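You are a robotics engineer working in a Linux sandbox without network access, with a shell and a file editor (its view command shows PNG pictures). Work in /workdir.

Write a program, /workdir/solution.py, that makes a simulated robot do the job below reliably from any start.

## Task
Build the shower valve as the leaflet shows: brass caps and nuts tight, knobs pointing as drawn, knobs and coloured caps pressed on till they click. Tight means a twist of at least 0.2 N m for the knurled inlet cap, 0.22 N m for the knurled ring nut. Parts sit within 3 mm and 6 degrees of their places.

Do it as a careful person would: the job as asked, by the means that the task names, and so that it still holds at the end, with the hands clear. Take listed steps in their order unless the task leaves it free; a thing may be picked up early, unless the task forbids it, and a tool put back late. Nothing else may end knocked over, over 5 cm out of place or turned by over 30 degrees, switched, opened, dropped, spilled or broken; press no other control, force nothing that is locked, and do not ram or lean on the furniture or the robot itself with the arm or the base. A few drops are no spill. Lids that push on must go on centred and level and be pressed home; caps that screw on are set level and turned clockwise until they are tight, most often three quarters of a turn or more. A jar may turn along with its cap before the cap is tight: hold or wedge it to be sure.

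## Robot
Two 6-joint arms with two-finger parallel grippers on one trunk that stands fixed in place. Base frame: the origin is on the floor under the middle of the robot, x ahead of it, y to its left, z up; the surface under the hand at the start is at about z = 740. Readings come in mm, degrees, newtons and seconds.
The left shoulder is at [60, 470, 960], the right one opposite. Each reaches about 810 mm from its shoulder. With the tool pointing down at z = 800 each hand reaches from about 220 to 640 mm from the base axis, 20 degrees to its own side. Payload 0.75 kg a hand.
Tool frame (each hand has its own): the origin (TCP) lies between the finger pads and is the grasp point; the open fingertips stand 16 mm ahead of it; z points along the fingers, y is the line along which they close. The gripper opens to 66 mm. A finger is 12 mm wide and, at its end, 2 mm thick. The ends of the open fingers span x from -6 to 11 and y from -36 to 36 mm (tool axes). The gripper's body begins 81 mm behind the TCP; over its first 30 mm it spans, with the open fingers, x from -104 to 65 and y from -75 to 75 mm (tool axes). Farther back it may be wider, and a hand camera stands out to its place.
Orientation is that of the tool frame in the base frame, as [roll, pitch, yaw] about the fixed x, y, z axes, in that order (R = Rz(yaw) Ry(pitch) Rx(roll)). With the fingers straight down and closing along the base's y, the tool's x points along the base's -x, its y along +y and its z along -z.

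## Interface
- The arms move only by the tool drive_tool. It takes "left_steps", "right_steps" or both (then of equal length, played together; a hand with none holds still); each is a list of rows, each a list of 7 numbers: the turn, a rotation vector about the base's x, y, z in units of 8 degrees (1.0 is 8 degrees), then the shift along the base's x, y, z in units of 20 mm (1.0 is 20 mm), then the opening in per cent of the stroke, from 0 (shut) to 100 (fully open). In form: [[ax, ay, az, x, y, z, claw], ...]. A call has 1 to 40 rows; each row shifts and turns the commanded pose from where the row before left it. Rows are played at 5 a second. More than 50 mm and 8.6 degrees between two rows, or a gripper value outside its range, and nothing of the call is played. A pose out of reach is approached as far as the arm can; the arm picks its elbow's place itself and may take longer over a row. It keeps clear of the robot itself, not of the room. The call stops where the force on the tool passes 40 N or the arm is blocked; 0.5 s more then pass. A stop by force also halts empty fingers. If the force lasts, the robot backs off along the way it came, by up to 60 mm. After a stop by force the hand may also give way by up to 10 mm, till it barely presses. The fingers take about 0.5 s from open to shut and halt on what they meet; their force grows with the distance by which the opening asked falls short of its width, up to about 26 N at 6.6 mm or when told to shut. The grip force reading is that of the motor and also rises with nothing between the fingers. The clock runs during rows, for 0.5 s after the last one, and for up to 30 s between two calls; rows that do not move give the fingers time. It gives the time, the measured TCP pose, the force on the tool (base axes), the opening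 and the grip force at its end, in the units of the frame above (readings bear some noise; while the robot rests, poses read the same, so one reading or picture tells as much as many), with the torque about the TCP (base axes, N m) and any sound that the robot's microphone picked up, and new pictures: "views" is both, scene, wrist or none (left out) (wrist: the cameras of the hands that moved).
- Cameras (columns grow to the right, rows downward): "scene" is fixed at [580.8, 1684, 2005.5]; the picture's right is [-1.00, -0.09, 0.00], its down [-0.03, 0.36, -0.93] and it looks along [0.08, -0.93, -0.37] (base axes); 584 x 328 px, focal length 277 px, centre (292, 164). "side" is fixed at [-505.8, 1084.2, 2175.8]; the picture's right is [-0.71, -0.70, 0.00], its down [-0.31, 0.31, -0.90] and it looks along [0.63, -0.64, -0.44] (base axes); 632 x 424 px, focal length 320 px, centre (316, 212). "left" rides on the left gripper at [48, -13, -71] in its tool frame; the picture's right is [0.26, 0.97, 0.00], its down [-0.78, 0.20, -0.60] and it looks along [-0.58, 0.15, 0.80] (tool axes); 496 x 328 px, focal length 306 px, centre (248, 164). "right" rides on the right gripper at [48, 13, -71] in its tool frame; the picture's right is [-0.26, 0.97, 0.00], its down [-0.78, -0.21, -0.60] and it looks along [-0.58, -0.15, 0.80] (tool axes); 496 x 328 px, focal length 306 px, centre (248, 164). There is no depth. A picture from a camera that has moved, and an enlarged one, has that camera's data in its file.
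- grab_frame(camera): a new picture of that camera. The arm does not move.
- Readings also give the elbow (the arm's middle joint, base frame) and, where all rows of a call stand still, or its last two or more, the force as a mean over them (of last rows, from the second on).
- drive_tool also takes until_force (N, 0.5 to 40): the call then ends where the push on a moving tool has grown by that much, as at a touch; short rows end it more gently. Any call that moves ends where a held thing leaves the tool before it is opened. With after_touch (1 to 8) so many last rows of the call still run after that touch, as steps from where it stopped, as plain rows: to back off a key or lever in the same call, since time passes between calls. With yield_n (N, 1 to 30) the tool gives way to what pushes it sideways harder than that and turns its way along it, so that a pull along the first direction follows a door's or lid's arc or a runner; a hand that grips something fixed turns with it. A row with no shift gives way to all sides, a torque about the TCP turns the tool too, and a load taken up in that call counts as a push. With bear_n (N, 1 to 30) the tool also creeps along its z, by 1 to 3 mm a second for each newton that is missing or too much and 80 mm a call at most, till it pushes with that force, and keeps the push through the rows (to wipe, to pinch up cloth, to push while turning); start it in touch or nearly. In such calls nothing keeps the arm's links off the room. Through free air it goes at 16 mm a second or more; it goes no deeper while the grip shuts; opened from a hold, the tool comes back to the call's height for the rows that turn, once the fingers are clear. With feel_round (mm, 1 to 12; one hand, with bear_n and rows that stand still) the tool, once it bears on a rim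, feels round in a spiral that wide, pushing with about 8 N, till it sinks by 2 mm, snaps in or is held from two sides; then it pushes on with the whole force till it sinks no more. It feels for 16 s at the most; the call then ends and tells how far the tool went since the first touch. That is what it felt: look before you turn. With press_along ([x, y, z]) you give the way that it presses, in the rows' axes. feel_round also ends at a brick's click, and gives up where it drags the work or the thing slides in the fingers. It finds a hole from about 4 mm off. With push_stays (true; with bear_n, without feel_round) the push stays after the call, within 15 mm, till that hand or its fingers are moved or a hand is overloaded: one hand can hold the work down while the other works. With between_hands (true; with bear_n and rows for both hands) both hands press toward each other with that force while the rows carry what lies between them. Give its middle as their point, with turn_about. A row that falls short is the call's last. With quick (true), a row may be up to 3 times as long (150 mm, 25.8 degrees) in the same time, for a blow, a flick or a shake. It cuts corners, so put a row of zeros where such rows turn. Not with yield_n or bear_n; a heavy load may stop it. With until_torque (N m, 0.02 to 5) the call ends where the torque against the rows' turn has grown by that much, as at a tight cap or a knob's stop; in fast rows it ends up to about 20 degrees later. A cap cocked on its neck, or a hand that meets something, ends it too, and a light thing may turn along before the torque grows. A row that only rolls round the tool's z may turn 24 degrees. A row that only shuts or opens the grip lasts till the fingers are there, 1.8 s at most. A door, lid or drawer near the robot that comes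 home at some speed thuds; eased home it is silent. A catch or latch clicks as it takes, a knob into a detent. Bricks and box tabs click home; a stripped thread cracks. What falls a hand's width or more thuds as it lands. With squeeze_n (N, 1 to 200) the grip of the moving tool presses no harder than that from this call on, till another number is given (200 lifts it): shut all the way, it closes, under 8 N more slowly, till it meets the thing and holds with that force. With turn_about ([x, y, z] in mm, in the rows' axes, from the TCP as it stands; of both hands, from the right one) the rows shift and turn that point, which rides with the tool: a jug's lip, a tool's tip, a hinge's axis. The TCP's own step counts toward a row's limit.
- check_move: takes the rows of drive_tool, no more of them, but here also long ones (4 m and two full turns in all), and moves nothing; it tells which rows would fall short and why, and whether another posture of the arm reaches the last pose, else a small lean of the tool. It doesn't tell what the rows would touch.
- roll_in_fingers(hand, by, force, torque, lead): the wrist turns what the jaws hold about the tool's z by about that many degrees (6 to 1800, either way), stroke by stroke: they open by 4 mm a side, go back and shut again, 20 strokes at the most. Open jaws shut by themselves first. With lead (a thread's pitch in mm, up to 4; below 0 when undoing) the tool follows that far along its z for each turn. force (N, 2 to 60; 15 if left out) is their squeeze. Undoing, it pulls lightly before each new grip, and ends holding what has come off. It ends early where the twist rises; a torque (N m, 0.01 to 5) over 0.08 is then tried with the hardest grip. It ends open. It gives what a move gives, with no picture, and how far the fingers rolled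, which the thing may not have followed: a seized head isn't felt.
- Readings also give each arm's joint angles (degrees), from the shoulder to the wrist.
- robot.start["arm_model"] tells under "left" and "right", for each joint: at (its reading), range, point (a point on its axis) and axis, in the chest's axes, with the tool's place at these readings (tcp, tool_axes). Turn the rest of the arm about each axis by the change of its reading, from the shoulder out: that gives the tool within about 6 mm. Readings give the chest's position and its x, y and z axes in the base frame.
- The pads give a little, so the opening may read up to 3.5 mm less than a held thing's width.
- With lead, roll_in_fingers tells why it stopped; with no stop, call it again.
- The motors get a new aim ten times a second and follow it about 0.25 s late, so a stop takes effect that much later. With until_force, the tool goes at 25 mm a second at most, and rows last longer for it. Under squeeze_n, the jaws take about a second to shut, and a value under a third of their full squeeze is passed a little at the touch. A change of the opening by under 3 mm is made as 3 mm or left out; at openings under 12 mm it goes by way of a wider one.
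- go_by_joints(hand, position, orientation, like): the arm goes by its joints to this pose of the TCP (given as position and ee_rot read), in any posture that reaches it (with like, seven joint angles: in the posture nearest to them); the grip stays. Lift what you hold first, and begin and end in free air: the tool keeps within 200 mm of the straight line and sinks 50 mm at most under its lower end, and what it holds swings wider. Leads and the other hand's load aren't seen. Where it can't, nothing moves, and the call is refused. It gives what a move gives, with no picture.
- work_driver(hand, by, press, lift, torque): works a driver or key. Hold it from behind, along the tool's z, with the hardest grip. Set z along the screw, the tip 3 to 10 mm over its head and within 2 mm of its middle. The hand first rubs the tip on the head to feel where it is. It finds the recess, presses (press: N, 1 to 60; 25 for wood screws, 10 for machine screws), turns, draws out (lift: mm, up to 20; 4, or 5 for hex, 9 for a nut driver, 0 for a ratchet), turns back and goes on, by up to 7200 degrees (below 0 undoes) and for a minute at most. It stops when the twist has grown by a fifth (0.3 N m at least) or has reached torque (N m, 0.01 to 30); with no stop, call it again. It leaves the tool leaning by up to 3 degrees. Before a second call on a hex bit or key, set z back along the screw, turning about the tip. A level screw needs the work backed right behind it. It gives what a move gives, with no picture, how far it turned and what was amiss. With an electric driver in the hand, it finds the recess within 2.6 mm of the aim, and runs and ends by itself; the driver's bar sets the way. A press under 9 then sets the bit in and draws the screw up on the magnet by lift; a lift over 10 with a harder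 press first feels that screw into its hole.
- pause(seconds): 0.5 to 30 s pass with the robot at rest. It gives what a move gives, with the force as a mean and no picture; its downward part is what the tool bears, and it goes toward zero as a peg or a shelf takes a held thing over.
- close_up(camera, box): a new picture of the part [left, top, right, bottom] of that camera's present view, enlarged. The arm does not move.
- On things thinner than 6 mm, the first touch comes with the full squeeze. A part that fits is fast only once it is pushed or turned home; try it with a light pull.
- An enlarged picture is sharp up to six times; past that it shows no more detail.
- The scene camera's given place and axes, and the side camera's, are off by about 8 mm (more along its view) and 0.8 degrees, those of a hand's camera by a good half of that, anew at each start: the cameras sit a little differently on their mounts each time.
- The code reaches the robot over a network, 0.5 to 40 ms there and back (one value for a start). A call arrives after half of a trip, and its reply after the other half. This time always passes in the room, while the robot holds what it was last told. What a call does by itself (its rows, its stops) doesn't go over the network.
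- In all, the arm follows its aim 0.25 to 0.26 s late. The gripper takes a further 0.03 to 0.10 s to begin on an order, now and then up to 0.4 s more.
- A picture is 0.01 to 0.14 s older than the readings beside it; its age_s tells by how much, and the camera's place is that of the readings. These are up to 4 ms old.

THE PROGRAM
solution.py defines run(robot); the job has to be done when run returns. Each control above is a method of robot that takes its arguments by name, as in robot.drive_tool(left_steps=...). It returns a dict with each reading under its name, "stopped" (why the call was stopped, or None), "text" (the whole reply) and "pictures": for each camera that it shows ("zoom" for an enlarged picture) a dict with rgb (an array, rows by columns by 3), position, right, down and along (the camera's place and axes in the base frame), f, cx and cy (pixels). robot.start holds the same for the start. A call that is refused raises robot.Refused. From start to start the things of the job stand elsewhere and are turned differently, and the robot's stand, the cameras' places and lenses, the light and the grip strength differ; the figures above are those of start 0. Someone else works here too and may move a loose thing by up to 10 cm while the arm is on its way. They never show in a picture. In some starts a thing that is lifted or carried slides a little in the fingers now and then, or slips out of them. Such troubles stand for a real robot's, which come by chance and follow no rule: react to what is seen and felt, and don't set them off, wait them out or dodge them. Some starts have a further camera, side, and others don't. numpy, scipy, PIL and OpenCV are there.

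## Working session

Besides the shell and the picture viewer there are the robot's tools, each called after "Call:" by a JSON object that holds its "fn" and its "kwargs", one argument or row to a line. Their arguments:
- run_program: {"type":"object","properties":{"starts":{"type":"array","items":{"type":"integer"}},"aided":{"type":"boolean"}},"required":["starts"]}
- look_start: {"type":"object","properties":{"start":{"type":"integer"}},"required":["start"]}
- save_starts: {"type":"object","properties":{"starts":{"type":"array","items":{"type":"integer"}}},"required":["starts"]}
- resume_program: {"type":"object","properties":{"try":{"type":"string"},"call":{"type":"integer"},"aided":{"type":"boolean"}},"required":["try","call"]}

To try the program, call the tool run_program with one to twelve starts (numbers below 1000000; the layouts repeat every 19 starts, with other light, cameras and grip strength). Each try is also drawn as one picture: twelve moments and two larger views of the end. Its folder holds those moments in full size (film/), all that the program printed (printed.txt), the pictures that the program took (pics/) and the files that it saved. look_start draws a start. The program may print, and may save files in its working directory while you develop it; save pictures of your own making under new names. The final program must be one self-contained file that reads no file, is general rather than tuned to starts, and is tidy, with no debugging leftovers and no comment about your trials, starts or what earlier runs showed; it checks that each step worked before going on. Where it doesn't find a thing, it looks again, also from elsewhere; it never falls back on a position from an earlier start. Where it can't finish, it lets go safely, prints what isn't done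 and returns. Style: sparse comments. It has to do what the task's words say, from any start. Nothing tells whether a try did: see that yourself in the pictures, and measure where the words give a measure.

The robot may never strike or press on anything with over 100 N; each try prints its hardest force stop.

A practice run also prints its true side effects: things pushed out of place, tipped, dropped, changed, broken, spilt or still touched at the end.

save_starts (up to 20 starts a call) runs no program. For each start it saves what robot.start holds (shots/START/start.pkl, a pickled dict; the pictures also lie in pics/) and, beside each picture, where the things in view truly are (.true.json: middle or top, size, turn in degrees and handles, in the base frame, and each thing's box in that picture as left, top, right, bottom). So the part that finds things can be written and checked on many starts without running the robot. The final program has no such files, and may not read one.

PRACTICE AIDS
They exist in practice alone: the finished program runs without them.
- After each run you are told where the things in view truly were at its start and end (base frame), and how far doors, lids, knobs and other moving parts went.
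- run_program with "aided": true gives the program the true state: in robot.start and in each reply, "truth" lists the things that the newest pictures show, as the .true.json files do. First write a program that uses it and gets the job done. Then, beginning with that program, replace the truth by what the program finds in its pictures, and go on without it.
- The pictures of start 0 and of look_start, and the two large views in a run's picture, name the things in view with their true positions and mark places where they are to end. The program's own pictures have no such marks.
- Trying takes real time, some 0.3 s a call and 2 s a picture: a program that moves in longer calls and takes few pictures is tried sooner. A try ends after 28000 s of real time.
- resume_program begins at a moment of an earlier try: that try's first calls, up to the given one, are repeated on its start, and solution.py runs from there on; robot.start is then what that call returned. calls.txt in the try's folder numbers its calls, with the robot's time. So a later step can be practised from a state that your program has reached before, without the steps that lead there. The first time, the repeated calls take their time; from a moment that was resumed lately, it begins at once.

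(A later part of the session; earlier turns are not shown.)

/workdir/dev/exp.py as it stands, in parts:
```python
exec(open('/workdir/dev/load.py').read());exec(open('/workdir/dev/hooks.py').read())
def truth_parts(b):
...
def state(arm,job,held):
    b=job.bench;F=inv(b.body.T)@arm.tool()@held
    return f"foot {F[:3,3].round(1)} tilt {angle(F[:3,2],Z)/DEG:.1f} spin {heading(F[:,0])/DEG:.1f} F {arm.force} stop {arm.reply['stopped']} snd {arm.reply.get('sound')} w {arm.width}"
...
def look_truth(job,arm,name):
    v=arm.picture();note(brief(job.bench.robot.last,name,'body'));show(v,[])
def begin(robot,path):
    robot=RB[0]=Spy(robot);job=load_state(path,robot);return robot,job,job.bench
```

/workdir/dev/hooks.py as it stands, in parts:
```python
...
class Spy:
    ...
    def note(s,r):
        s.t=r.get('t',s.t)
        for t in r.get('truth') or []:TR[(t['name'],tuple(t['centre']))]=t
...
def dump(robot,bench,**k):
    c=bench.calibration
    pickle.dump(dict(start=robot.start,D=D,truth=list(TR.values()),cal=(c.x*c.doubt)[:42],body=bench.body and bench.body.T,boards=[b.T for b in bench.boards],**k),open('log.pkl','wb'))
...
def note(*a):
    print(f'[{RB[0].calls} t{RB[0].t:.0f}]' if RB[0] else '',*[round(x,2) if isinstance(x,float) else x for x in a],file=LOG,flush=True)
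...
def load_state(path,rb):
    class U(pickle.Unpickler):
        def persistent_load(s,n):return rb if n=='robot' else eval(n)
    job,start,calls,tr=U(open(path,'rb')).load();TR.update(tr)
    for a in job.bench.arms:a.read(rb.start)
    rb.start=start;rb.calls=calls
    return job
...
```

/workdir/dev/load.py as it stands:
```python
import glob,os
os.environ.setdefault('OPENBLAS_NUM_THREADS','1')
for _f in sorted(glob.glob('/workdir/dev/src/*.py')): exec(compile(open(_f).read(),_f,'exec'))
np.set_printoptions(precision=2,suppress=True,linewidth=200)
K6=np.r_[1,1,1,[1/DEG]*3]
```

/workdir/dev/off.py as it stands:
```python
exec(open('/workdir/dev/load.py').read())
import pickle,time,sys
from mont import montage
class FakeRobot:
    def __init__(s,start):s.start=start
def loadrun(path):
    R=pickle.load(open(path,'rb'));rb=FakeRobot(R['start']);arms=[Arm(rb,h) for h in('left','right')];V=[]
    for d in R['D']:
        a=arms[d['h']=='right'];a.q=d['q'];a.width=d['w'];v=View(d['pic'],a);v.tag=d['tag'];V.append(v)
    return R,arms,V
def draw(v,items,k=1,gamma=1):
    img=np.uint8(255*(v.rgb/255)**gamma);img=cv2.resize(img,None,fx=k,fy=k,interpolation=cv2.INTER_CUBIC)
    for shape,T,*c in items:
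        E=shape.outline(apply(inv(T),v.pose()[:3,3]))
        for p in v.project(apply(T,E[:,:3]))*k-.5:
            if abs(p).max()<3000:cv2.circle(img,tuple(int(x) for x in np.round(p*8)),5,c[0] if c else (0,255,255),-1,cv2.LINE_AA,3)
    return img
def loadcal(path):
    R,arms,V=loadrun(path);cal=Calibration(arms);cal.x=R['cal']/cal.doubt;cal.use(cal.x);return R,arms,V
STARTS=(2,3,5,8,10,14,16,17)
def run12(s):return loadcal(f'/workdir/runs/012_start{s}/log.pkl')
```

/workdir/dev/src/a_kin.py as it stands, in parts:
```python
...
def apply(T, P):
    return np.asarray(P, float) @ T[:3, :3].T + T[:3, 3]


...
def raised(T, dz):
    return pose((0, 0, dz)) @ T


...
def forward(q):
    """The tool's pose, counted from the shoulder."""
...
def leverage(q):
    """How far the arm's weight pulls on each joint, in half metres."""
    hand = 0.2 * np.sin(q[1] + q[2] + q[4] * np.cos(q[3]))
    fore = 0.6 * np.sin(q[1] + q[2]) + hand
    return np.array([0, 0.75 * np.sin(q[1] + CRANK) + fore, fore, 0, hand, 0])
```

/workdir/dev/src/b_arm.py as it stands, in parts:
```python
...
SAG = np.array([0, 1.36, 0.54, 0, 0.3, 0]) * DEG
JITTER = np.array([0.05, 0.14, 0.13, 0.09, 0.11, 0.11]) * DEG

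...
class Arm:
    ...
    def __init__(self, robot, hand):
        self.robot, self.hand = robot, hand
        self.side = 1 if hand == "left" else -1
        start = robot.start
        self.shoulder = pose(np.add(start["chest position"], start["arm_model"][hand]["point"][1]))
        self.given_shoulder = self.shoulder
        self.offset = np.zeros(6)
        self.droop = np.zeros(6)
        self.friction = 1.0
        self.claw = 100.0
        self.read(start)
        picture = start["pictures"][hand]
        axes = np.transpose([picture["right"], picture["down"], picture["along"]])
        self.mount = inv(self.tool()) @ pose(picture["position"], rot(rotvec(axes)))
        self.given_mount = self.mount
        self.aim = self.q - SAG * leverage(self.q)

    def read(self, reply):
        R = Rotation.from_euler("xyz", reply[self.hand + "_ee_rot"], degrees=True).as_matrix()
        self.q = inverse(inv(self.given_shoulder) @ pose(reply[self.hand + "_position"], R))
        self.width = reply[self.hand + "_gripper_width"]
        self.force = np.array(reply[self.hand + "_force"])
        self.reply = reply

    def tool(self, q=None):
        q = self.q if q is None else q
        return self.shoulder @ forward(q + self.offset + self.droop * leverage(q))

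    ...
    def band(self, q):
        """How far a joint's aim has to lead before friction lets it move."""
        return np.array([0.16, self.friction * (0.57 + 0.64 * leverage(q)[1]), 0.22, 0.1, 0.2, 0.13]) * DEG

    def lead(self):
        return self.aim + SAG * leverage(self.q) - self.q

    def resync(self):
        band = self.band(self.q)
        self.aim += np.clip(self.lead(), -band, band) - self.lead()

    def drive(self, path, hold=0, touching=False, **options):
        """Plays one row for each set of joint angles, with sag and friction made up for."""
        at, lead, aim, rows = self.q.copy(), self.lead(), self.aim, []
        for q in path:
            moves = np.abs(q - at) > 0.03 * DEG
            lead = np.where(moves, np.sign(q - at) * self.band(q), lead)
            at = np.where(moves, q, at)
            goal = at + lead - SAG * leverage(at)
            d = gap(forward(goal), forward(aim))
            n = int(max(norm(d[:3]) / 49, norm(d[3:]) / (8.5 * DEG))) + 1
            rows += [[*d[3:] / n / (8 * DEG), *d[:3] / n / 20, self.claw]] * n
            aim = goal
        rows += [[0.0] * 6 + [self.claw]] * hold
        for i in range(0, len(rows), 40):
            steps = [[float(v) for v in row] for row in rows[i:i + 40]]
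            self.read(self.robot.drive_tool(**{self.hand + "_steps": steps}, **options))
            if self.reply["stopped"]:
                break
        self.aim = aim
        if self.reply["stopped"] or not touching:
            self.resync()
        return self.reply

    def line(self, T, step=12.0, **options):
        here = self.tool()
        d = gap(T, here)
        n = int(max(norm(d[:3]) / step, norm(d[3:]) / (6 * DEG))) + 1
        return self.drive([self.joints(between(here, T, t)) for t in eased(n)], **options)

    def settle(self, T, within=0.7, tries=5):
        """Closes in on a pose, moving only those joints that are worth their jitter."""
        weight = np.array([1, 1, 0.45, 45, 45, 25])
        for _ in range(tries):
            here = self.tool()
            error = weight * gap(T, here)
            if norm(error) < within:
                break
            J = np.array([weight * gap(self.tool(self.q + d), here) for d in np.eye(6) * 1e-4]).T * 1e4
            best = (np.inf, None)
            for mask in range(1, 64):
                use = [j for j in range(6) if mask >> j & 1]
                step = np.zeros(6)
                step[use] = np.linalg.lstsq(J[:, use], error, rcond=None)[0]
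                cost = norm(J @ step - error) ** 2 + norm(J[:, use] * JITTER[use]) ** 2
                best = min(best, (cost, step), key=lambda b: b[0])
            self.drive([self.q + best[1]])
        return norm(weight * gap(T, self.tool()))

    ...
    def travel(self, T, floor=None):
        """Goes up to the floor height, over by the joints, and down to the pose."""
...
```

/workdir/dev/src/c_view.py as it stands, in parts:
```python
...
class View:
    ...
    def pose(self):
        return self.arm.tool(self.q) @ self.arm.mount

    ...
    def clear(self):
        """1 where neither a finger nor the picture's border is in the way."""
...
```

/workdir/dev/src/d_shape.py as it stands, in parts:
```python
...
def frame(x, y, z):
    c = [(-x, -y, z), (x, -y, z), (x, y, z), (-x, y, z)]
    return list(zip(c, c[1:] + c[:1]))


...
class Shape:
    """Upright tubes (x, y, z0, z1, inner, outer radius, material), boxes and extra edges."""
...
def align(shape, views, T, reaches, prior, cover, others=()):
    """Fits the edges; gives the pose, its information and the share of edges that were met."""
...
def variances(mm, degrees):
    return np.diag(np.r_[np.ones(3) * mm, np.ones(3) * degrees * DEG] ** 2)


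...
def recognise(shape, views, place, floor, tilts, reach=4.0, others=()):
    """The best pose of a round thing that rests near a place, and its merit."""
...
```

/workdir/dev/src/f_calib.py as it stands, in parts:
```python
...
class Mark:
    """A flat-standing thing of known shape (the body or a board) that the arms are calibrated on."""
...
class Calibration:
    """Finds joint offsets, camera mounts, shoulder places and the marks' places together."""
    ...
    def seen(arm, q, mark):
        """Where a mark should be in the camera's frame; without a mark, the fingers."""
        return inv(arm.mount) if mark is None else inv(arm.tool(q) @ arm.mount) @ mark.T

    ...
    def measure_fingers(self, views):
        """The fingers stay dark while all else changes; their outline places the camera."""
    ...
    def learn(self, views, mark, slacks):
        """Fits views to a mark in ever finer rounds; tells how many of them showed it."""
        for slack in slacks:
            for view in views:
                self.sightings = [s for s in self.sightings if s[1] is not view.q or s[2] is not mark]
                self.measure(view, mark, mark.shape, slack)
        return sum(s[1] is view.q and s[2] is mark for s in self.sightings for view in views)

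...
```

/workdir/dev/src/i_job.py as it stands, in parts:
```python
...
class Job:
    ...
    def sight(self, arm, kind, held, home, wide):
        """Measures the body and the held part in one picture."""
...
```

View /tmp/m.png

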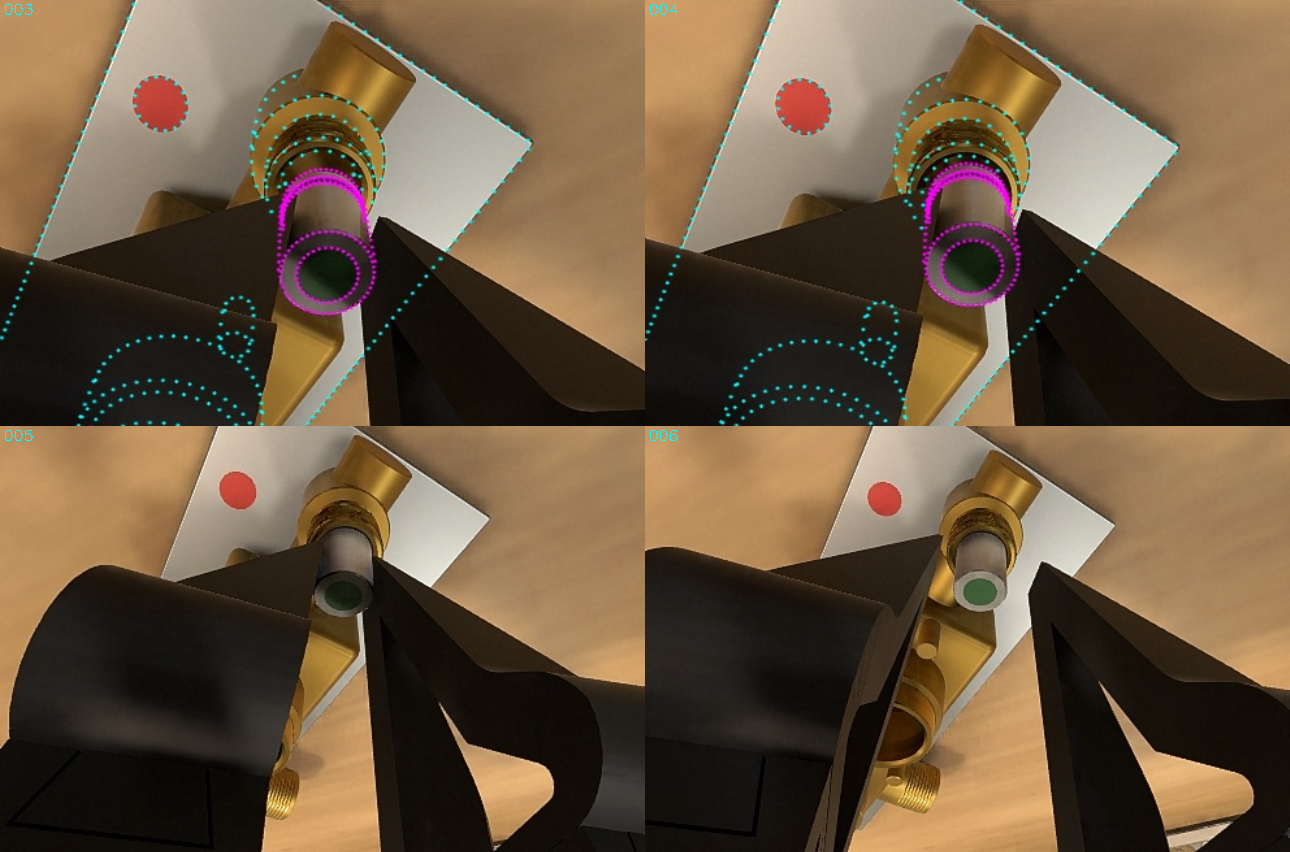

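```bash
cd /workdir/dev; python3 - <<'E'
p='src/b_arm.py'
s=open(p).read()
s=s.replace('''JITTER =''','''STIFFNESS = np.array([43, 265, 227, 10, 37, 10.4]) * 1000
JITTER =''')
s=s.replace('''        self.claw = 100.0
''','''        self.claw = 100.0
        self.load = np.zeros(6)
''')
s=s.replace('''        return self.aim + SAG * leverage(self.q) - self.q
''','''        return self.aim - self.load + SAG * leverage(self.q) - self.q
''')
s=s.replace('''    def drive(self, path, hold=0, touching=False, **options):
        """Plays one row for each set of joint angles, with sag and friction made up for."""
        at, lead, aim, rows = self.q.copy(), self.lead(), self.aim, []
        for q in path:
''','''    def drive(self, path, hold=0, touching=False, load=np.zeros(6), **options):
        """Plays one row for each set of joint angles, with sag, friction and a load made up for."""
        at, aim, rows = self.q.copy(), self.aim, []
        lead = np.clip(self.lead(), -self.band(at), self.band(at))
        for q, share in zip(path, np.linspace(0, 1, len(path) + 1)[1:]):
''')
s=s.replace('''            goal = at + lead - SAG * leverage(at)
''','''            goal = at + lead - SAG * leverage(at) + self.load + share * (load - self.load)
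''')
s=s.replace('''        self.aim = aim
''','''        self.aim, self.load = aim, load if len(path) else self.load
''')
s=s.replace('''    def settle(self''','''    def bend(self, force, point=10 * Z):
        """How far the joints give when a point of the tool exerts this force."""
        here = apply(self.tool(), point)
        J = np.array([apply(self.tool(self.q + d), point) - here for d in np.eye(6) * 1e-4]) * 1e4
        return J @ force / STIFFNESS

    def push(self, T, force, step=3.0, **options):
        """Moves toward a pose while bearing on what is in the way with a force."""
        return self.line(T, step, touching=True, load=self.bend(force), **options)

    def settle(self''')
open(p,'w').write(s)
p='hooks.py'
s=open(p).read()
s=s.replace("    for a in job.bench.arms:a.read(rb.start)","    for a in job.bench.arms:a.read(rb.start);a.__dict__.setdefault('load',np.zeros(6))")
open(p,'w').write(s)
E
cat > ../solution.py <<'E'
exec(open('/workdir/dev/exp.py').read())
def run(robot):
    robot,job,b=begin(robot,'/workdir/runs/014_start9/state_hover.pkl');L,R=b.arms;held,goal=job.tmp;k=CHECK
    at=lambda x,y,z:pose(b.body.T[:3,:3]@(x,y,z-k.seat))@goal@inv(held)
    try:
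        for x,y in[(0,0),(.8,0),(1.6,0),(2.4,0),(-.8,0),(-1.6,0),(0,.8),(0,1.6),(0,-.8),(0,-1.6)]:
            L.line(at(x,y,44),5);L.settle(at(x,y,43),.35,6);s0=state(L,job,held)
            L.push(at(x,y,37.5),0*Z);s1=state(L,job,held);L.push(at(x,y,37),-4*Z);note(x,y,s0[:26],'|',s1[:26],'|',state(L,job,held))
        L.line(at(0,0,44),5);held,goal=job.sight(L,k,held,goal,False);L.settle(at(0,0,43),.35,6)
        r=robot.drive_tool(left_steps=[[0,0,0,0,0,0,L.claw]]*2,bear_n=15,feel_round=3);L.read(r);note(state(L,job,held),r['text'][:400])
        look_truth(job,L,'check')
    finally: dump(robot,b)
E
```

```text
(no output)
```

Call:
{"fn": "resume_program", "kwargs": {
  "try": "014_start9",
  "call": 86,
  "aided": true
}}

```text
start 9: the program ran to its end; ended at 201 s after 98 calls; force stops 0; side effects: sv check0 is still touched; sv check0 does not stay where it was left; picture: runs/015_start9/film.png
truly, at the start (base frame, mm): shower valve body middle [397.0, 93.0, 770.0], turned -57.0 degrees; check valve insert middle [355.0, 399.0, 760.0], turned 147.0 degrees; chrome sleeve middle [393.0, -156.0, 770.0], turned -160.0 degrees; check valve insert middle [492.0, 402.0, 760.0], turned 56.0 degrees; chrome sleeve middle [390.0, -252.0, 770.0], turned -65.0 degrees; thermostat cartridge middle [408.0, 552.0, 780.0], turned 63.0 degrees; flow cartridge middle [402.0, 422.0, 780.0], turned 28.0 degrees; stop ring middle [473.0, 540.0, 753.0], turned -69.0 degrees; cover plate middle [470.0, -185.0, 760.0], turned -90.0 degrees; knurled inlet cap middle [471.0, 455.0, 760.0], turned 150.0 degrees; knurled inlet cap middle [359.0, 327.0, 760.0], turned -135.0 degrees; knurled ring nut middle [295.0, 539.0, 756.0], turned -141.0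 degrees; knurled ring nut middle [289.0, 472.0, 756.0], turned -92.0 degrees; temperature knob middle [300.0, -105.0, 764.0], turned -90.0 degrees; lever knob middle [268.0, -184.0, 764.0], turned -45.0 degrees; index cap middle [368.0, -84.0, 755.0], turned -138.0 degrees
truly, at the end (base frame, mm): shower valve body middle [397.0, 93.0, 770.0], turned -57.0 degrees; check valve insert middle [352.0, 171.0, 792.0], turned 108.0 degrees; chrome sleeve middle [393.0, -156.0, 770.0], turned -160.0 degrees; chrome sleeve middle [390.0, -252.0, 770.0], turned -65.0 degrees; thermostat cartridge middle [408.0, 552.0, 780.0], turned 63.0 degrees; flow cartridge middle [402.0, 422.0, 780.0], turned 28.0 degrees; stop ring middle [473.0, 540.0, 753.0], turned -69.0 degrees; cover plate middle [470.0, -185.0, 760.0], turned -90.0 degrees; knurled inlet cap middle [471.0, 455.0, 760.0], turned 150.0 degrees; knurled inlet cap middle [359.0, 327.0, 760.0], turned -135.0 degrees; knurled ring nut middle [295.0, 539.0, 756.0], turned -141.0 degrees; knurled ring nut middle [289.0, 472.0, 756.0], turned -92.0 degrees; temperature knob middle [300.0, -105.0, 764.0], turned -90.0 degrees; lever knob middle [268.0, -184.0, 764.0], turned -45.0 degrees; index cap middle [382.0, -316.0, 747.0], turned -176.0 degrees; valve parts board middle [370.0, 442.0, 744.0], turned -92.0 degrees
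```

```bash
cd /workdir/runs/015_start9; cat log.txt | cut -c1-400
```

```text
[95 t117] 0 0 foot [-101.8   -0.2   42.3 | foot [-101.2   -0.2   40.9 | foot [-101.7    0.1   40.2] tilt 0.1 spin 30.0 F [-3.8  4.1 18.5] stop None snd None w 13.0
[104 t125] 0.8 0 foot [-100.9    0.1   41.8 | foot [-101.3    0.2   40.8 | foot [-101.5    0.    40.2] tilt 0.3 spin 29.7 F [-2.4  3.9 16.4] stop None snd None w 13.0
[113 t133] 1.6 0 foot [-99.8   0.2  44.5] t | foot [-98.3   0.6  41.8] t | foot [-97.9   0.6  41.7] tilt 0.6 spin 30.0 F [-2.3  2.2 20.7] stop None snd None w 13.0
[122 t140] 2.4 0 foot [-99.6   0.8  41.8] t | foot [-98.6   1.   42. ] t | foot [-98.2   1.1  41.8] tilt 0.4 spin 30.2 F [-1.2  3.2 21.2] stop None snd None w 13.0
[131 t148] -0.8 0 foot [-102.3   -0.5   42.2 | foot [-103.    -0.7   39.5 | foot [-102.9   -0.1   36.9] tilt 0.1 spin 29.8 F [-2.5  1.8  8.1] stop None snd None w 13.0
[140 t156] -1.6 0 foot [-103.3   -0.3   42.9 | foot [-102.1   -0.3   40.8 | foot [-103.2   -0.3   39.8] tilt 0.5 spin 30.3 F [-1.2  1.4 18.8] stop None snd None w 13.0
[149 t164] 0 0.8 foot [-101.2    1.2   42.3 | foot [-101.     1.1   40.8 | foot [-100.7    1.    40.8] tilt 0.3 spin 30.2 F [-4.   3.3 15.3] stop None snd None w 13.0
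[158 t171] 0 1.6 foot [-103.6    1.7   40.8 | foot [-102.6    1.5   40.7 | foot [-101.6    1.1   40.3] tilt 0.1 spin 30.1 F [-3.8  3.6 22.3] stop None snd None w 13.2
[165 t178] 0 -0.8 foot [-101.9   -0.7   43.4 | foot [-100.8    0.2   40.3 | foot [-100.8    0.2   40.3] tilt 0.4 spin 30.2 F [ 0.4  2.3 18.7] stop None snd None w 13.0
[174 t185] 0 -1.6 foot [-102.5   -1.1   42.9 | foot [-100.9   -0.7   40.1 | foot [-101.    -0.1   39.8] tilt 0.4 spin 29.9 F [-0.8  2.2 19.3] stop None snd None w 13.0
[176 t186] sight body [0.26 0.06 0.1  0.01 0.01 0.08] 0.55 held [ 0.09  0.1  -1.45  0.04 -1.72  0.  ] 0.13
[176 t186] show 0
[183 t201] foot [-89.9   9.   40.8] tilt 2.5 spin 30.3 F [-0.7  5.3  9.2] stop None snd None w 13.0 t: 201.2
left_position: [354.6, 172.9, 808.8]
left_ee_rot: [-179.9, -0.6, 138.1]
left_force: [-0.7, 5.3, 9.2]
left_mean force: [0.02, -0.01, 8.41]
left_torque: [0.09, -0.01, -0.01]
left_gripper_width: 13.0
left_finger_force: 28.9
left_joint angles: [45.2, 27.1, 0.0, 102.6, 0.2, 51.0, 3.1]
left_elbow: [194.0, 335.9, 1199.8]
right_position: [318.9, -472.7, 984.2]
right_ee_rot: [-178.9, 0.7, -174.8]

[184 t201] [('shower valve body', [397.0, 93.0, 770.0], -57.0, 0, [740.0, 800.0]), ('check valve insert', [352.0, 171.0, 792.0], 108.0, 2, [779.0, 804.0])]
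[184 t201] show 1
```

```bash
cd /workdir/dev
cat > ../solution.py <<'E'
exec(open('/workdir/dev/exp.py').read())
def run(robot):
    robot,job,b=begin(robot,'/workdir/runs/014_start9/state_hover.pkl');L,R=b.arms;out=[]
    L.line(raised(L.tool(),40))
    def go(offs,tag,hold=0):
        rows=[]
        for o in offs:
            g=base+np.array(o)*DEG;d=gap(forward(g),forward(L.aim));rows.append([*d[3:]/(8*DEG),*d[:3]/20,L.claw]);L.aim=g
        rows+=[[0]*6+[L.claw]]*hold
        L.read(robot.drive_tool(left_steps=[[float(v) for v in r] for r in rows]));out.append((tag,(L.aim-base)/DEG,(L.q-q0)/DEG,L.force,L.reply['left_torque']))
    for post in range(2):
        base=L.aim.copy();q0=L.q.copy();s=np.array([.4,1,.6,.4,.5,.4])
        for v in list(np.arange(1,9)*.25)+list(np.arange(7,-9,-1)*.25)+list(np.arange(-7,5)*.25):go([s*v],f'stair{post}')
        for k in range(4):
            go([s*-3,s*-3],f'away{post}');go([s*-1.5,s*0],f'back{post}');go([s*0],f'wait{post}',3)
        for k in range(4):
            go([s*a for a in(2.4,-2,1.6,-1.3,1,-.7,.4,-.2,0)] if k%2 else [s*a for a in(-2.4,2,-1.6,1.3,-1,.7,-.4,.2,0)],f'dither{post}')
        L.resync();L.travel(pose((470,90,850),rot(-.7*Z)@DOWN))
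    pickle.dump(out,open('out.pkl','wb'))
E
```

```text
(no output)
```

Call:
{"fn": "resume_program", "kwargs": {
  "try": "014_start9",
  "call": 86
}}

```text
start 9: the program crashed; ended at 138 s after 38 calls; force stops 0; side effects: sv check0 is still touched; picture: runs/016_start9/film.png
truly, at the start (base frame, mm): shower valve body middle [397.0, 93.0, 770.0], turned -57.0 degrees; check valve insert middle [355.0, 399.0, 760.0], turned 147.0 degrees; chrome sleeve middle [393.0, -156.0, 770.0], turned -160.0 degrees; check valve insert middle [492.0, 402.0, 760.0], turned 56.0 degrees; chrome sleeve middle [390.0, -252.0, 770.0], turned -65.0 degrees; thermostat cartridge middle [408.0, 552.0, 780.0], turned 63.0 degrees; flow cartridge middle [402.0, 422.0, 780.0], turned 28.0 degrees; stop ring middle [473.0, 540.0, 753.0], turned -69.0 degrees; cover plate middle [470.0, -185.0, 760.0], turned -90.0 degrees; knurled inlet cap middle [471.0, 455.0, 760.0], turned 150.0 degrees; knurled inlet cap middle [359.0, 327.0, 760.0], turned -135.0 degrees; knurled ring nut middle [295.0, 539.0, 756.0], turned -141.0 degrees; knurled ring nut middle [289.0, 472.0, 756.0], turned -92.0 degrees; temperature knob middle [300.0, -105.0, 764.0], turned -90.0 degrees; lever knob middle [268.0, -184.0, 764.0], turned -45.0 degrees; index cap middle [368.0, -84.0, 755.0], turned -138.0 degrees
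truly, at the end (base frame, mm): shower valve body middle [397.0, 93.0, 770.0], turned -57.0 degrees; check valve insert middle [339.0, 181.0, 839.0], turned 115.0 degrees; chrome sleeve middle [393.0, -156.0, 770.0], turned -160.0 degrees; chrome sleeve middle [390.0, -252.0, 770.0], turned -65.0 degrees; thermostat cartridge middle [408.0, 552.0, 780.0], turned 63.0 degrees; flow cartridge middle [402.0, 422.0, 780.0], turned 28.0 degrees; stop ring middle [473.0, 540.0, 753.0], turned -69.0 degrees; cover plate middle [470.0, -185.0, 760.0], turned -90.0 degrees; knurled inlet cap middle [471.0, 455.0, 760.0], turned 150.0 degrees; knurled inlet cap middle [359.0, 327.0, 760.0], turned -135.0 degrees; knurled ring nut middle [295.0, 539.0, 756.0], turned -141.0 degrees; knurled ring nut middle [289.0, 472.0, 756.0], turned -92.0 degrees; temperature knob middle [300.0, -105.0, 764.0], turned -90.0 degrees; lever knob middle [268.0, -184.0, 764.0], turned -45.0 degrees; index cap middle [382.0, -316.0, 747.0], turned -176.0 degrees; valve parts board middle [370.0, 442.0, 744.0], turned -92.0 degrees
Traceback (most recent call last):
  File "solution.py", line 15, in run
    go([s*-3,s*-3],f'away{post}');go([s*-1.5,s*0],f'back{post}');go([s*0],f'wait{post}',3)
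    ~~^^^^^^^^^^^^^^^^^^^^^^^^^^^
  File "solution.py", line 10, in go
    L.read(robot.drive_tool(left_steps=[[float(v) for v in r] for r in rows]));out.append((tag,(L.aim-base)/DEG,(L.q-q0)/DEG,L.force,L.reply['left_torque']))
           ~~~~~~~~~~~~~~~~^^^^^^^^^^^^^^^^^^^^^^^^^^^^^^^^^^^^^^^^^^^^^^^^^^
  File "<string>", line 13, in g
Refused: row 1 steps farther than a row can; nothing moved
```

```bash
cd /workdir/runs/016_start9; python3 -c "
import pickle,numpy as np
np.set_printoptions(precision=2,suppress=True,linewidth=200,formatter={'float':lambda x:f'{x:5.2f}'})
o=pickle.load(open('out.pkl','rb'));n=len(o)//2
for a,b in zip(o[:n],o[n:]):print(a[0][:4],f'{a[1][1]:5.2f}',a[2],f'{a[3][2]:5.1f}',b[2],f'{b[3][2]:5.1f}')"
```

```text
Traceback (most recent call last):
  File "<string>", line 4, in <module>
    o=pickle.load(open('out.pkl','rb'));n=len(o)//2
                  ~~~~^^^^^^^^^^^^^^^^
FileNotFoundError: [Errno 2] No such file or directory: 'out.pkl'
```

```bash
cd /workdir; python3 - <<'E'
s=open('solution.py').read()
s=s.replace("go([s*-3,s*-3],f'away{post}');go([s*-1.5,s*0],f'back{post}')","go([s*-1,s*-3],f'away{post}');go([s*-1.5,s*0],f'back{post}')")
s=s.replace("(2.4,-2,1.6,-1.3,1,-.7,.4,-.2,0)","(1.8,-1.6,1.4,-1.2,1,-.7,.4,-.2,0)").replace("(-2.4,2,-1.6,1.3,-1,.7,-.4,.2,0)","(-1.8,1.6,-1.4,1.2,-1,.7,-.4,.2,0)")
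s=s.replace("rows.append([*d[3:]/(8*DEG),*d[:3]/20,L.claw]);L.aim=g","n=int(max(norm(d[:3])/49,norm(d[3:])/(8.5*DEG)))+1;rows+=[[*d[3:]/(8*DEG)/n,*d[:3]/20/n,L.claw]]*n;L.aim=g")
open('solution.py','w').write(s)
E
cat solution.py | head -20
```

```text
exec(open('/workdir/dev/exp.py').read())
def run(robot):
    robot,job,b=begin(robot,'/workdir/runs/014_start9/state_hover.pkl');L,R=b.arms;out=[]
    L.line(raised(L.tool(),40))
    def go(offs,tag,hold=0):
        rows=[]
        for o in offs:
            g=base+np.array(o)*DEG;d=gap(forward(g),forward(L.aim));n=int(max(norm(d[:3])/49,norm(d[3:])/(8.5*DEG)))+1;rows+=[[*d[3:]/(8*DEG)/n,*d[:3]/20/n,L.claw]]*n;L.aim=g
        rows+=[[0]*6+[L.claw]]*hold
        L.read(robot.drive_tool(left_steps=[[float(v) for v in r] for r in rows]));out.append((tag,(L.aim-base)/DEG,(L.q-q0)/DEG,L.force,L.reply['left_torque']))
    for post in range(2):
        base=L.aim.copy();q0=L.q.copy();s=np.array([.4,1,.6,.4,.5,.4])
        for v in list(np.arange(1,9)*.25)+list(np.arange(7,-9,-1)*.25)+list(np.arange(-7,5)*.25):go([s*v],f'stair{post}')
        for k in range(4):
            go([s*-1,s*-3],f'away{post}');go([s*-1.5,s*0],f'back{post}');go([s*0],f'wait{post}',3)
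        for k in range(4):
            go([s*a for a in(1.8,-1.6,1.4,-1.2,1,-.7,.4,-.2,0)] if k%2 else [s*a for a in(-1.8,1.6,-1.4,1.2,-1,.7,-.4,.2,0)],f'dither{post}')
        L.resync();L.travel(pose((470,90,850),rot(-.7*Z)@DOWN))
    pickle.dump(out,open('out.pkl','wb'))
```

Call:
{"fn": "resume_program", "kwargs": {
  "try": "014_start9",
  "call": 86
}}

```text
start 9: the program ran to its end; ended at 210 s after 107 calls; force stops 0; side effects: sv check0 is still touched; picture: runs/017_start9/film.png
truly, at the start (base frame, mm): shower valve body middle [397.0, 93.0, 770.0], turned -57.0 degrees; check valve insert middle [355.0, 399.0, 760.0], turned 147.0 degrees; chrome sleeve middle [393.0, -156.0, 770.0], turned -160.0 degrees; check valve insert middle [492.0, 402.0, 760.0], turned 56.0 degrees; chrome sleeve middle [390.0, -252.0, 770.0], turned -65.0 degrees; thermostat cartridge middle [408.0, 552.0, 780.0], turned 63.0 degrees; flow cartridge middle [402.0, 422.0, 780.0], turned 28.0 degrees; stop ring middle [473.0, 540.0, 753.0], turned -69.0 degrees; cover plate middle [470.0, -185.0, 760.0], turned -90.0 degrees; knurled inlet cap middle [471.0, 455.0, 760.0], turned 150.0 degrees; knurled inlet cap middle [359.0, 327.0, 760.0], turned -135.0 degrees; knurled ring nut middle [295.0, 539.0, 756.0], turned -141.0 degrees; knurled ring nut middle [289.0, 472.0, 756.0], turned -92.0 degrees; temperature knob middle [300.0, -105.0, 764.0], turned -90.0 degrees; lever knob middle [268.0, -184.0, 764.0], turned -45.0 degrees; index cap middle [368.0, -84.0, 755.0], turned -138.0 degrees
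truly, at the end (base frame, mm): shower valve body middle [397.0, 93.0, 770.0], turned -57.0 degrees; check valve insert middle [466.0, 93.0, 824.0], turned 98.0 degrees; chrome sleeve middle [393.0, -156.0, 770.0], turned -160.0 degrees; chrome sleeve middle [390.0, -252.0, 770.0], turned -65.0 degrees; thermostat cartridge middle [408.0, 552.0, 780.0], turned 63.0 degrees; flow cartridge middle [402.0, 422.0, 780.0], turned 28.0 degrees; stop ring middle [473.0, 540.0, 753.0], turned -69.0 degrees; cover plate middle [470.0, -185.0, 760.0], turned -90.0 degrees; knurled inlet cap middle [471.0, 455.0, 760.0], turned 150.0 degrees; knurled inlet cap middle [359.0, 327.0, 760.0], turned -135.0 degrees; knurled ring nut middle [295.0, 539.0, 756.0], turned -141.0 degrees; knurled ring nut middle [289.0, 472.0, 756.0], turned -92.0 degrees; temperature knob middle [300.0, -105.0, 764.0], turned -90.0 degrees; lever knob middle [268.0, -184.0, 764.0], turned -45.0 degrees; index cap middle [382.0, -316.0, 747.0], turned -176.0 degrees; shower valve leaflet middle [690.0, 120.0, 873.0], turned -90.0 degrees
```

```bash
cd $(ls -d /workdir/runs/01[6-9]_start9 | tail -1); pwd; python3 -c "
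import pickle,numpy as np
np.set_printoptions(precision=2,suppress=True,linewidth=200,formatter={'float':lambda x:f'{x:5.2f}'})
o=pickle.load(open('out.pkl','rb'));n=len(o)//2
for a,b in zip(o[:n],o[n:]):print(a[0][:4],f'{a[1][1]:5.2f}',a[2],f'{a[3][2]:5.1f}',b[2],f'{b[3][2]:5.1f}')"
```

```text
/workdir/runs/017_start9
stai  0.25 [-0.01  0.01 -0.08 -0.03  0.47  0.11]  -2.1 [ 0.02  0.37 -0.29  0.40  0.04  0.04]   1.2
stai  0.50 [ 0.06  0.02 -0.18  0.08  0.57  0.02]  -3.0 [ 0.08  0.84 -0.26  0.37  0.34  0.12]  -0.7
stai  0.75 [ 0.22  0.00 -0.13  0.09  0.53  0.18]  -0.8 [ 0.22  0.99 -0.23  0.36  0.36  0.16]   0.0
stai  1.00 [ 0.35 -0.04 -0.10  0.08  0.65  0.21]  -0.5 [ 0.41  1.24 -0.28  0.35  0.45  0.36]   1.0
stai  1.25 [ 0.56 -0.02  0.05  0.08  0.67  0.53]  -0.4 [ 0.42  1.21  0.15  0.75  0.36  0.40]   1.0
stai  1.50 [ 0.59 -0.06  0.49  0.53  0.70  0.41]   0.3 [ 0.50  1.60  0.18  0.73  0.54  0.49]   1.0
stai  1.75 [ 0.69 -0.06  0.73  0.40  0.74  0.68]   1.2 [ 0.69  1.87  0.29  0.73  0.45  0.68]   1.0
stai  2.00 [ 0.85 -0.04  0.75  0.41  0.90  0.95]   0.5 [ 0.81  1.99  0.69  0.73  0.63  0.91]   1.0
stai  1.75 [ 0.89 -0.04  0.76  0.40  0.99  0.98]  -0.1 [ 0.79  2.52 -0.02  0.81  1.31  0.90]   0.5
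stai  1.50 [ 0.88 -0.03  0.74  0.40  1.00  0.97]   0.3 [ 0.76  2.61 -0.33  0.81  1.34  0.87]   0.8
stai  1.25 [ 0.89  0.00  0.68  0.40  1.02  0.98]  -1.4 [ 0.79  2.54 -0.23  0.72  0.99  0.90]   0.3
stai  1.00 [ 0.70  0.02  0.46  0.48  1.05  0.16]  -0.3 [ 0.67  2.53 -0.43  0.72  1.01  0.77]  -1.4
stai  0.75 [ 0.69 -0.00  0.32  0.15  0.89  0.22]  -0.4 [ 0.50  2.50 -0.26  0.71  0.57  0.50]   0.3
stai  0.50 [ 0.64  0.03 -0.00  0.17  0.88  0.16]  -0.4 [ 0.40  2.55 -0.41  0.40  0.47  0.34]  -0.6
stai  0.25 [ 0.55 -0.05  0.07 -0.01  0.28  0.36]  -1.2 [ 0.36  2.59 -0.49  0.40  0.32  0.20]  -1.3
stai  0.00 [ 0.27 -0.02 -0.00  0.09  0.33 -0.08]  -1.6 [ 0.23  2.49 -0.69  0.42  0.12  0.06]  -1.3
stai -0.25 [ 0.28 -0.42 -0.02 -0.22  0.12  0.00]  -1.4 [ 0.09  2.49 -0.95  0.12  0.06 -0.13]  -0.7
stai -0.50 [ 0.26 -0.59 -0.43 -0.40  0.09  0.08]  -1.9 [ 0.10  2.45 -1.11  0.03 -0.04 -0.10]  -1.8
stai -0.75 [-0.05 -0.64 -0.97 -0.38  0.38 -0.35]  -1.9 [-0.07  2.40 -1.81  0.04  0.32 -0.37]  -1.4
stai -1.00 [-0.25 -1.08 -0.97 -0.42  0.02 -0.62]  -1.6 [-0.11  2.26 -1.92 -0.24  0.06 -0.36]  -0.3
stai -1.25 [-0.27 -1.03 -1.13 -0.66  0.11 -0.61]  -1.7 [-0.26  1.99 -1.92 -0.22  0.03 -0.52]  -1.5
stai -1.50 [-0.25 -1.32 -1.08 -0.84 -0.16 -0.59]  -2.2 [-0.40  1.89 -2.14 -0.31  0.05 -0.74]  -1.1
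stai -1.75 [-0.45 -1.52 -1.16 -0.79 -0.28 -0.71]  -2.2 [-0.45  1.37 -1.97 -0.54 -0.72 -0.76]  -0.9
stai -2.00 [-0.48 -1.97 -1.34 -1.05 -0.67 -0.50]  -1.6 [-0.62  1.41 -2.39 -0.52 -0.64 -0.93]  -1.5
stai -1.75 [-0.50 -2.03 -1.41 -0.93 -0.53 -0.58]  -2.0 [-0.60  1.34 -2.51 -0.52 -0.55 -0.92]  -1.7
stai -1.50 [-0.52 -2.05 -1.41 -0.81 -0.51 -0.67]  -0.2 [-0.59  1.33 -2.53 -0.52 -0.42 -0.90]  -1.1
stai -1.25 [-0.48 -2.08 -1.38 -0.82 -0.41 -0.63]  -1.2 [-0.49  1.32 -2.54 -0.54 -0.20 -0.69]  -0.4
stai -1.00 [-0.43 -2.07 -1.24 -0.71 -0.44 -0.64]  -1.0 [-0.47  1.25 -1.89 -0.16 -0.36 -0.65]  -0.8
stai -0.75 [-0.19 -2.09 -1.10 -0.76 -0.26 -0.37]   0.2 [-0.46  1.24 -1.97 -0.08  0.13 -0.54]  -1.7
stai -0.50 [-0.16 -2.09 -0.87 -0.31 -0.27 -0.29]   0.7 [-0.33  1.35 -2.19 -0.08  0.35 -0.40]   0.5
stai -0.25 [-0.08 -2.11 -0.82 -0.21 -0.09 -0.37]   0.9 [-0.16  1.26 -1.66 -0.10  0.21 -0.24]  -0.4
stai  0.00 [ 0.04 -2.09 -0.43 -0.26  0.00 -0.22]   1.1 [-0.01  1.24 -1.03 -0.13  0.19 -0.09]   0.6
stai  0.25 [ 0.25 -1.81 -0.41 -0.32  0.30  0.12]   0.2 [ 0.01  1.32 -1.15  0.27  0.45 -0.03]  -0.1
stai  0.50 [ 0.26 -1.65 -0.33  0.26  0.29 -0.17]   0.9 [ 0.16  1.28 -1.06  0.36  0.69  0.11]   0.0
stai  0.75 [ 0.25 -1.30 -0.25  0.22  0.36 -0.07]   1.0 [ 0.18  1.31 -0.88  0.36  0.68  0.13]   1.1
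stai  1.00 [ 0.37 -1.33  0.19  0.18  0.35  0.08]   1.0 [ 0.34  1.84 -0.74  0.31  1.01  0.21]  -0.5
away -3.00 [-1.08 -2.78 -1.55 -0.91 -1.36 -1.46]  -1.8 [-1.03  0.22 -2.36 -1.01 -1.21 -1.04]  -1.7
back  0.00 [ 0.10 -1.93 -1.22 -0.33  0.12 -0.22]   0.7 [-0.27  0.70 -1.25  0.14 -0.23 -0.30]   1.1
wait  0.00 [ 0.12 -1.79 -1.15 -0.25  0.22 -0.15]   1.0 [-0.29  0.85 -1.30  0.22 -0.04 -0.33]   0.2
away -3.00 [-0.79 -2.59 -2.35 -1.20 -0.56 -1.02]  -1.8 [-1.10  0.40 -2.60 -0.82 -0.94 -1.05]  -1.5
back  0.00 [-0.03 -1.87 -1.34 -0.35  0.38 -0.14]   1.1 [-0.21  0.77 -1.88  0.14  0.22 -0.23]   1.0
wait  0.00 [-0.08 -1.80 -1.20 -0.13  0.39 -0.31]   1.3 [-0.19  0.93 -2.04  0.13  0.41 -0.21]  -0.1
away -3.00 [-0.63 -2.64 -2.08 -1.44 -0.91 -0.72]  -1.5 [-0.80  0.14 -2.25 -0.72 -1.03 -1.08]  -1.1
back  0.00 [ 0.02 -2.00 -0.82 -0.22 -0.10 -0.26]   0.1 [-0.05  0.79 -1.92  0.15  0.14 -0.27]   0.8
wait  0.00 [ 0.09 -1.86 -0.75 -0.12 -0.10 -0.25]   1.2 [-0.02  0.93 -1.79  0.12  0.47 -0.03]   0.4
away -3.00 [-0.75 -2.74 -2.36 -1.19 -0.51 -0.98]  -1.8 [-0.96  0.70 -2.92 -0.82 -0.92 -0.92]  -1.3
back  0.00 [ 0.11 -2.29 -0.87 -0.36  0.33  0.11]   0.3 [-0.02  0.63 -1.55  0.03  0.23 -0.12]   0.6
wait  0.00 [ 0.14 -2.21 -0.87 -0.38  0.45  0.15]   0.5 [ 0.01  0.61 -1.38  0.03  0.17 -0.09]   0.9
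dith  0.00 [ 0.16 -1.61 -0.41 -0.11  0.42 -0.08]   0.9 [ 0.35  1.65 -1.94  0.18  0.79  0.14]   0.2
dith  0.00 [ 0.32 -1.08 -0.61 -0.26  0.47  0.26]   0.3 [ 0.06  1.93 -0.62  0.23  0.11 -0.08]  -0.6
dith  0.00 [ 0.47 -1.32 -0.73 -0.35  0.42  0.35]   0.4 [-0.20  1.40 -0.19  0.23  0.11 -0.34]  -1.4
dith  0.00 [ 0.40 -1.18 -0.13 -0.25 -0.01  0.14]  -1.3 [ 0.20  1.47 -1.80  0.18  0.84  0.09]   1.1
```

```bash
cd /workdir/dev; export OPENBLAS_NUM_THREADS=1
cat > t_bias.py <<'E'
exec(open('/workdir/dev/off.py').read())
KINDS=dict(check=CHECK,inlet=INLET_CAP,thermostat=THERMOSTAT,flow=FLOW,nut=NUT,stop=STOP,sleeve=SLEEVE,plate=PLATE,temperature=TEMPERATURE,lever=LEVER)
def kind_of(t):
    if 'size' not in t:return None
    if 'index' in t['name']:return RED_CAP if t['size'][0]>23 else BLUE_CAP
    return next((K for k,K in KINDS.items() if k in t['name']),None)
res={}
for s in (2,3,5,10,17):
    R,arms,V=run12(s);A=[[v for v in V if v.tag=='survey' and v.arm is a] for a in arms]
    tb=[t for t in R['truth'] if 'body' in t['name']][0];off=apply(R['body'],(0,5,30))-tb['centre'];G={};P=[]
    for v in V:
        if isinstance(v.tag,dict) and v.tag['tilt']==0:G.setdefault(id(v.tag),[]).append(v)
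    for vs in G.values():
        t=vs[0].tag;k=kind_of(t)
        if k is PLATE:continue
        T,_=recognise(k.plain,vs,np.array(t['centre'])+off,t['foot_top_z'][0]+1,[0]);P.append((k,t,vs,T))
        for v in vs:v.cache.clear()
    for ez,ex in((8,0),(7,0),(7,.4)):
        mat=Shape(boxes=[((-134,-124,0),(134,124,6),MAT)],lines=frame(135-ex,125-ex,ez),spacing=6)
        cal=Calibration(arms) if 0 else None
        for a in arms:a.offset=a.offset*0
        cal=Calibration(arms);cal.x=R['cal']/cal.doubt;cal.use(cal.x);body=cal.add(Mark(BODY_SHAPE,R['body']));bs=[cal.add(Mark(mat,T)) for T in R['boards']];cal.cover*=1e-6
        keep=cal.solve;cal.solve=lambda:None
        for k in(0,1):
            cal.measure_fingers(A[k][-15:-9]);cal.learn(A[k][-15:-10],body,(.7,));cal.learn(A[k][-10:],bs[k],(.7,))
            for v in A[k]:v.cache.clear()
        keep();chi=np.mean([(r:=gap(T,c@cal.seen(a,q,m)))@i@r for a,q,m,c,T,i,J in cal.sightings])
        dz=[];xy=[]
        for k,t,vs,T in P:
            T,_,met=align(k.plain,vs,T,(1.5,1,1,.7,.5,.5),T,variances(3,(3,3,.01)))
            e=apply(T,k.height*Z)[2]-t['foot_top_z'][1];res.setdefault((ez,ex,k.name),[]).append(e);dz.append((vs[0].arm.side,e));xy.append((apply(T,k.shape.middle)[:2],t['centre'][:2]))
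            for v in vs:v.cache.clear()
        a,b=np.array(xy).transpose(1,0,2);a=a@(1,1j);b=b@(1,1j);a-=a.mean();b-=b.mean()
        print(s,ez,ex,f'chi {chi:.2f}',[round(np.mean([e for h,e in dz if h==g]),2) for g in(1,-1)],'scale',round(abs((a*b.conj()).sum()/(abs(b)**2).sum()),4),'mount',[(a.mount[:3,3]-a.given_mount[:3,3]).round(1) for a in arms])
for k,v in res.items():
    if k[:2]==(7,0):print(k,np.round(np.mean(v),2),np.round(np.std(v),2))
E
time python3 t_bias.py
```

```text
2 8 0 chi 2.71 [np.float64(2.0), np.float64(1.26)] scale 0.9994 mount [array([2.7, 1.9, 0.9]), array([-1.9,  2.7, -4.6])]
2 7 0 chi 2.38 [np.float64(1.71), np.float64(0.67)] scale 0.9995 mount [array([2.6, 1.9, 0.9]), array([-1.9,  2.8, -4.7])]
2 7 0.4 chi 3.23 [np.float64(1.77), np.float64(-0.18)] scale 0.9992 mount [array([2.7, 1.9, 0.7]), array([-1.9,  2.8, -4.8])]
3 8 0 chi 2.57 [np.float64(1.29), np.float64(1.13)] scale 0.9962 mount [array([-1.2, -0.2, -1.6]), array([-6. ,  0.3,  5.3])]
3 7 0 chi 2.35 [np.float64(1.3), np.float64(0.79)] scale 0.9964 mount [array([-1.3, -0.3, -1.7]), array([-6. ,  0.4,  5.2])]
3 7 0.4 chi 2.85 [np.float64(0.75), np.float64(0.51)] scale 0.9966 mount [array([-1.2, -0.4, -1.9]), array([-6. ,  0.4,  5.1])]
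5 8 0 chi 2.46 [np.float64(1.45), np.float64(0.67)] scale 0.9983 mount [array([ 6.7, -2. , -6.8]), array([ 5.3,  0.3, -5.8])]
5 7 0 chi 2.06 [np.float64(1.47), np.float64(0.41)] scale 0.9982 mount [array([ 6.6, -2.1, -6.9]), array([ 5.3,  0.3, -5.8])]
5 7 0.4 chi 2.66 [np.float64(1.47), np.float64(0.27)] scale 0.998 mount [array([ 6.6, -2.1, -7. ]), array([ 5.3,  0.3, -6. ])]
10 8 0 chi 3.64 [np.float64(1.93), np.float64(1.3)] scale 1.0002 mount [array([ 1.1,  0.4, -1.6]), array([-2.1, -5. ,  6.4])]
10 7 0 chi 3.07 [np.float64(1.88), np.float64(0.9)] scale 0.9999 mount [array([ 1.2,  0.4, -1.8]), array([-2.1, -4.9,  6.4])]
10 7 0.4 chi 4.02 [np.float64(1.8), np.float64(0.58)] scale 1.0001 mount [array([ 1.1,  0.4, -1.7]), array([-2.1, -4.9,  6.2])]
17 8 0 chi 4.73 [np.float64(1.18), np.float64(0.24)] scale 0.9953 mount [array([-4.5,  2.7, -6.3]), array([ 0.8, -2.5, -2.2])]
17 7 0 chi 4.73 [np.float64(1.02), np.float64(-0.01)] scale 0.9953 mount [array([-4.5,  2.8, -6.3]), array([ 0.8, -2.5, -2.2])]
17 7 0.4 chi 5.92 [np.float64(0.93), np.float64(0.06)] scale 0.9952 mount [array([-4.5,  2.9, -6.2]), array([ 0.7, -2.5, -2.4])]
(7, 0, 'ring nut') 1.88 0.58
(7, 0, 'thermostat cartridge') 0.8 0.92
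(7, 0, 'check valve') 1.74 0.88
(7, 0, 'inlet cap') 1.91 0.88
(7, 0, 'flow cartridge') 0.37 0.69
(7, 0, 'stop ring') 1.22 0.56
(7, 0, 'sleeve') 0.69 0.43
(7, 0, 'blue cap') 0.24 1.46
(7, 0, 'lever knob') 0.62 0.32
(7, 0, 'red cap') -0.12 0.18
(7, 0, 'temperature knob') 0.5 0.43
real	0m25.254s
user	0m23.261s
sys	0m1.486s
```

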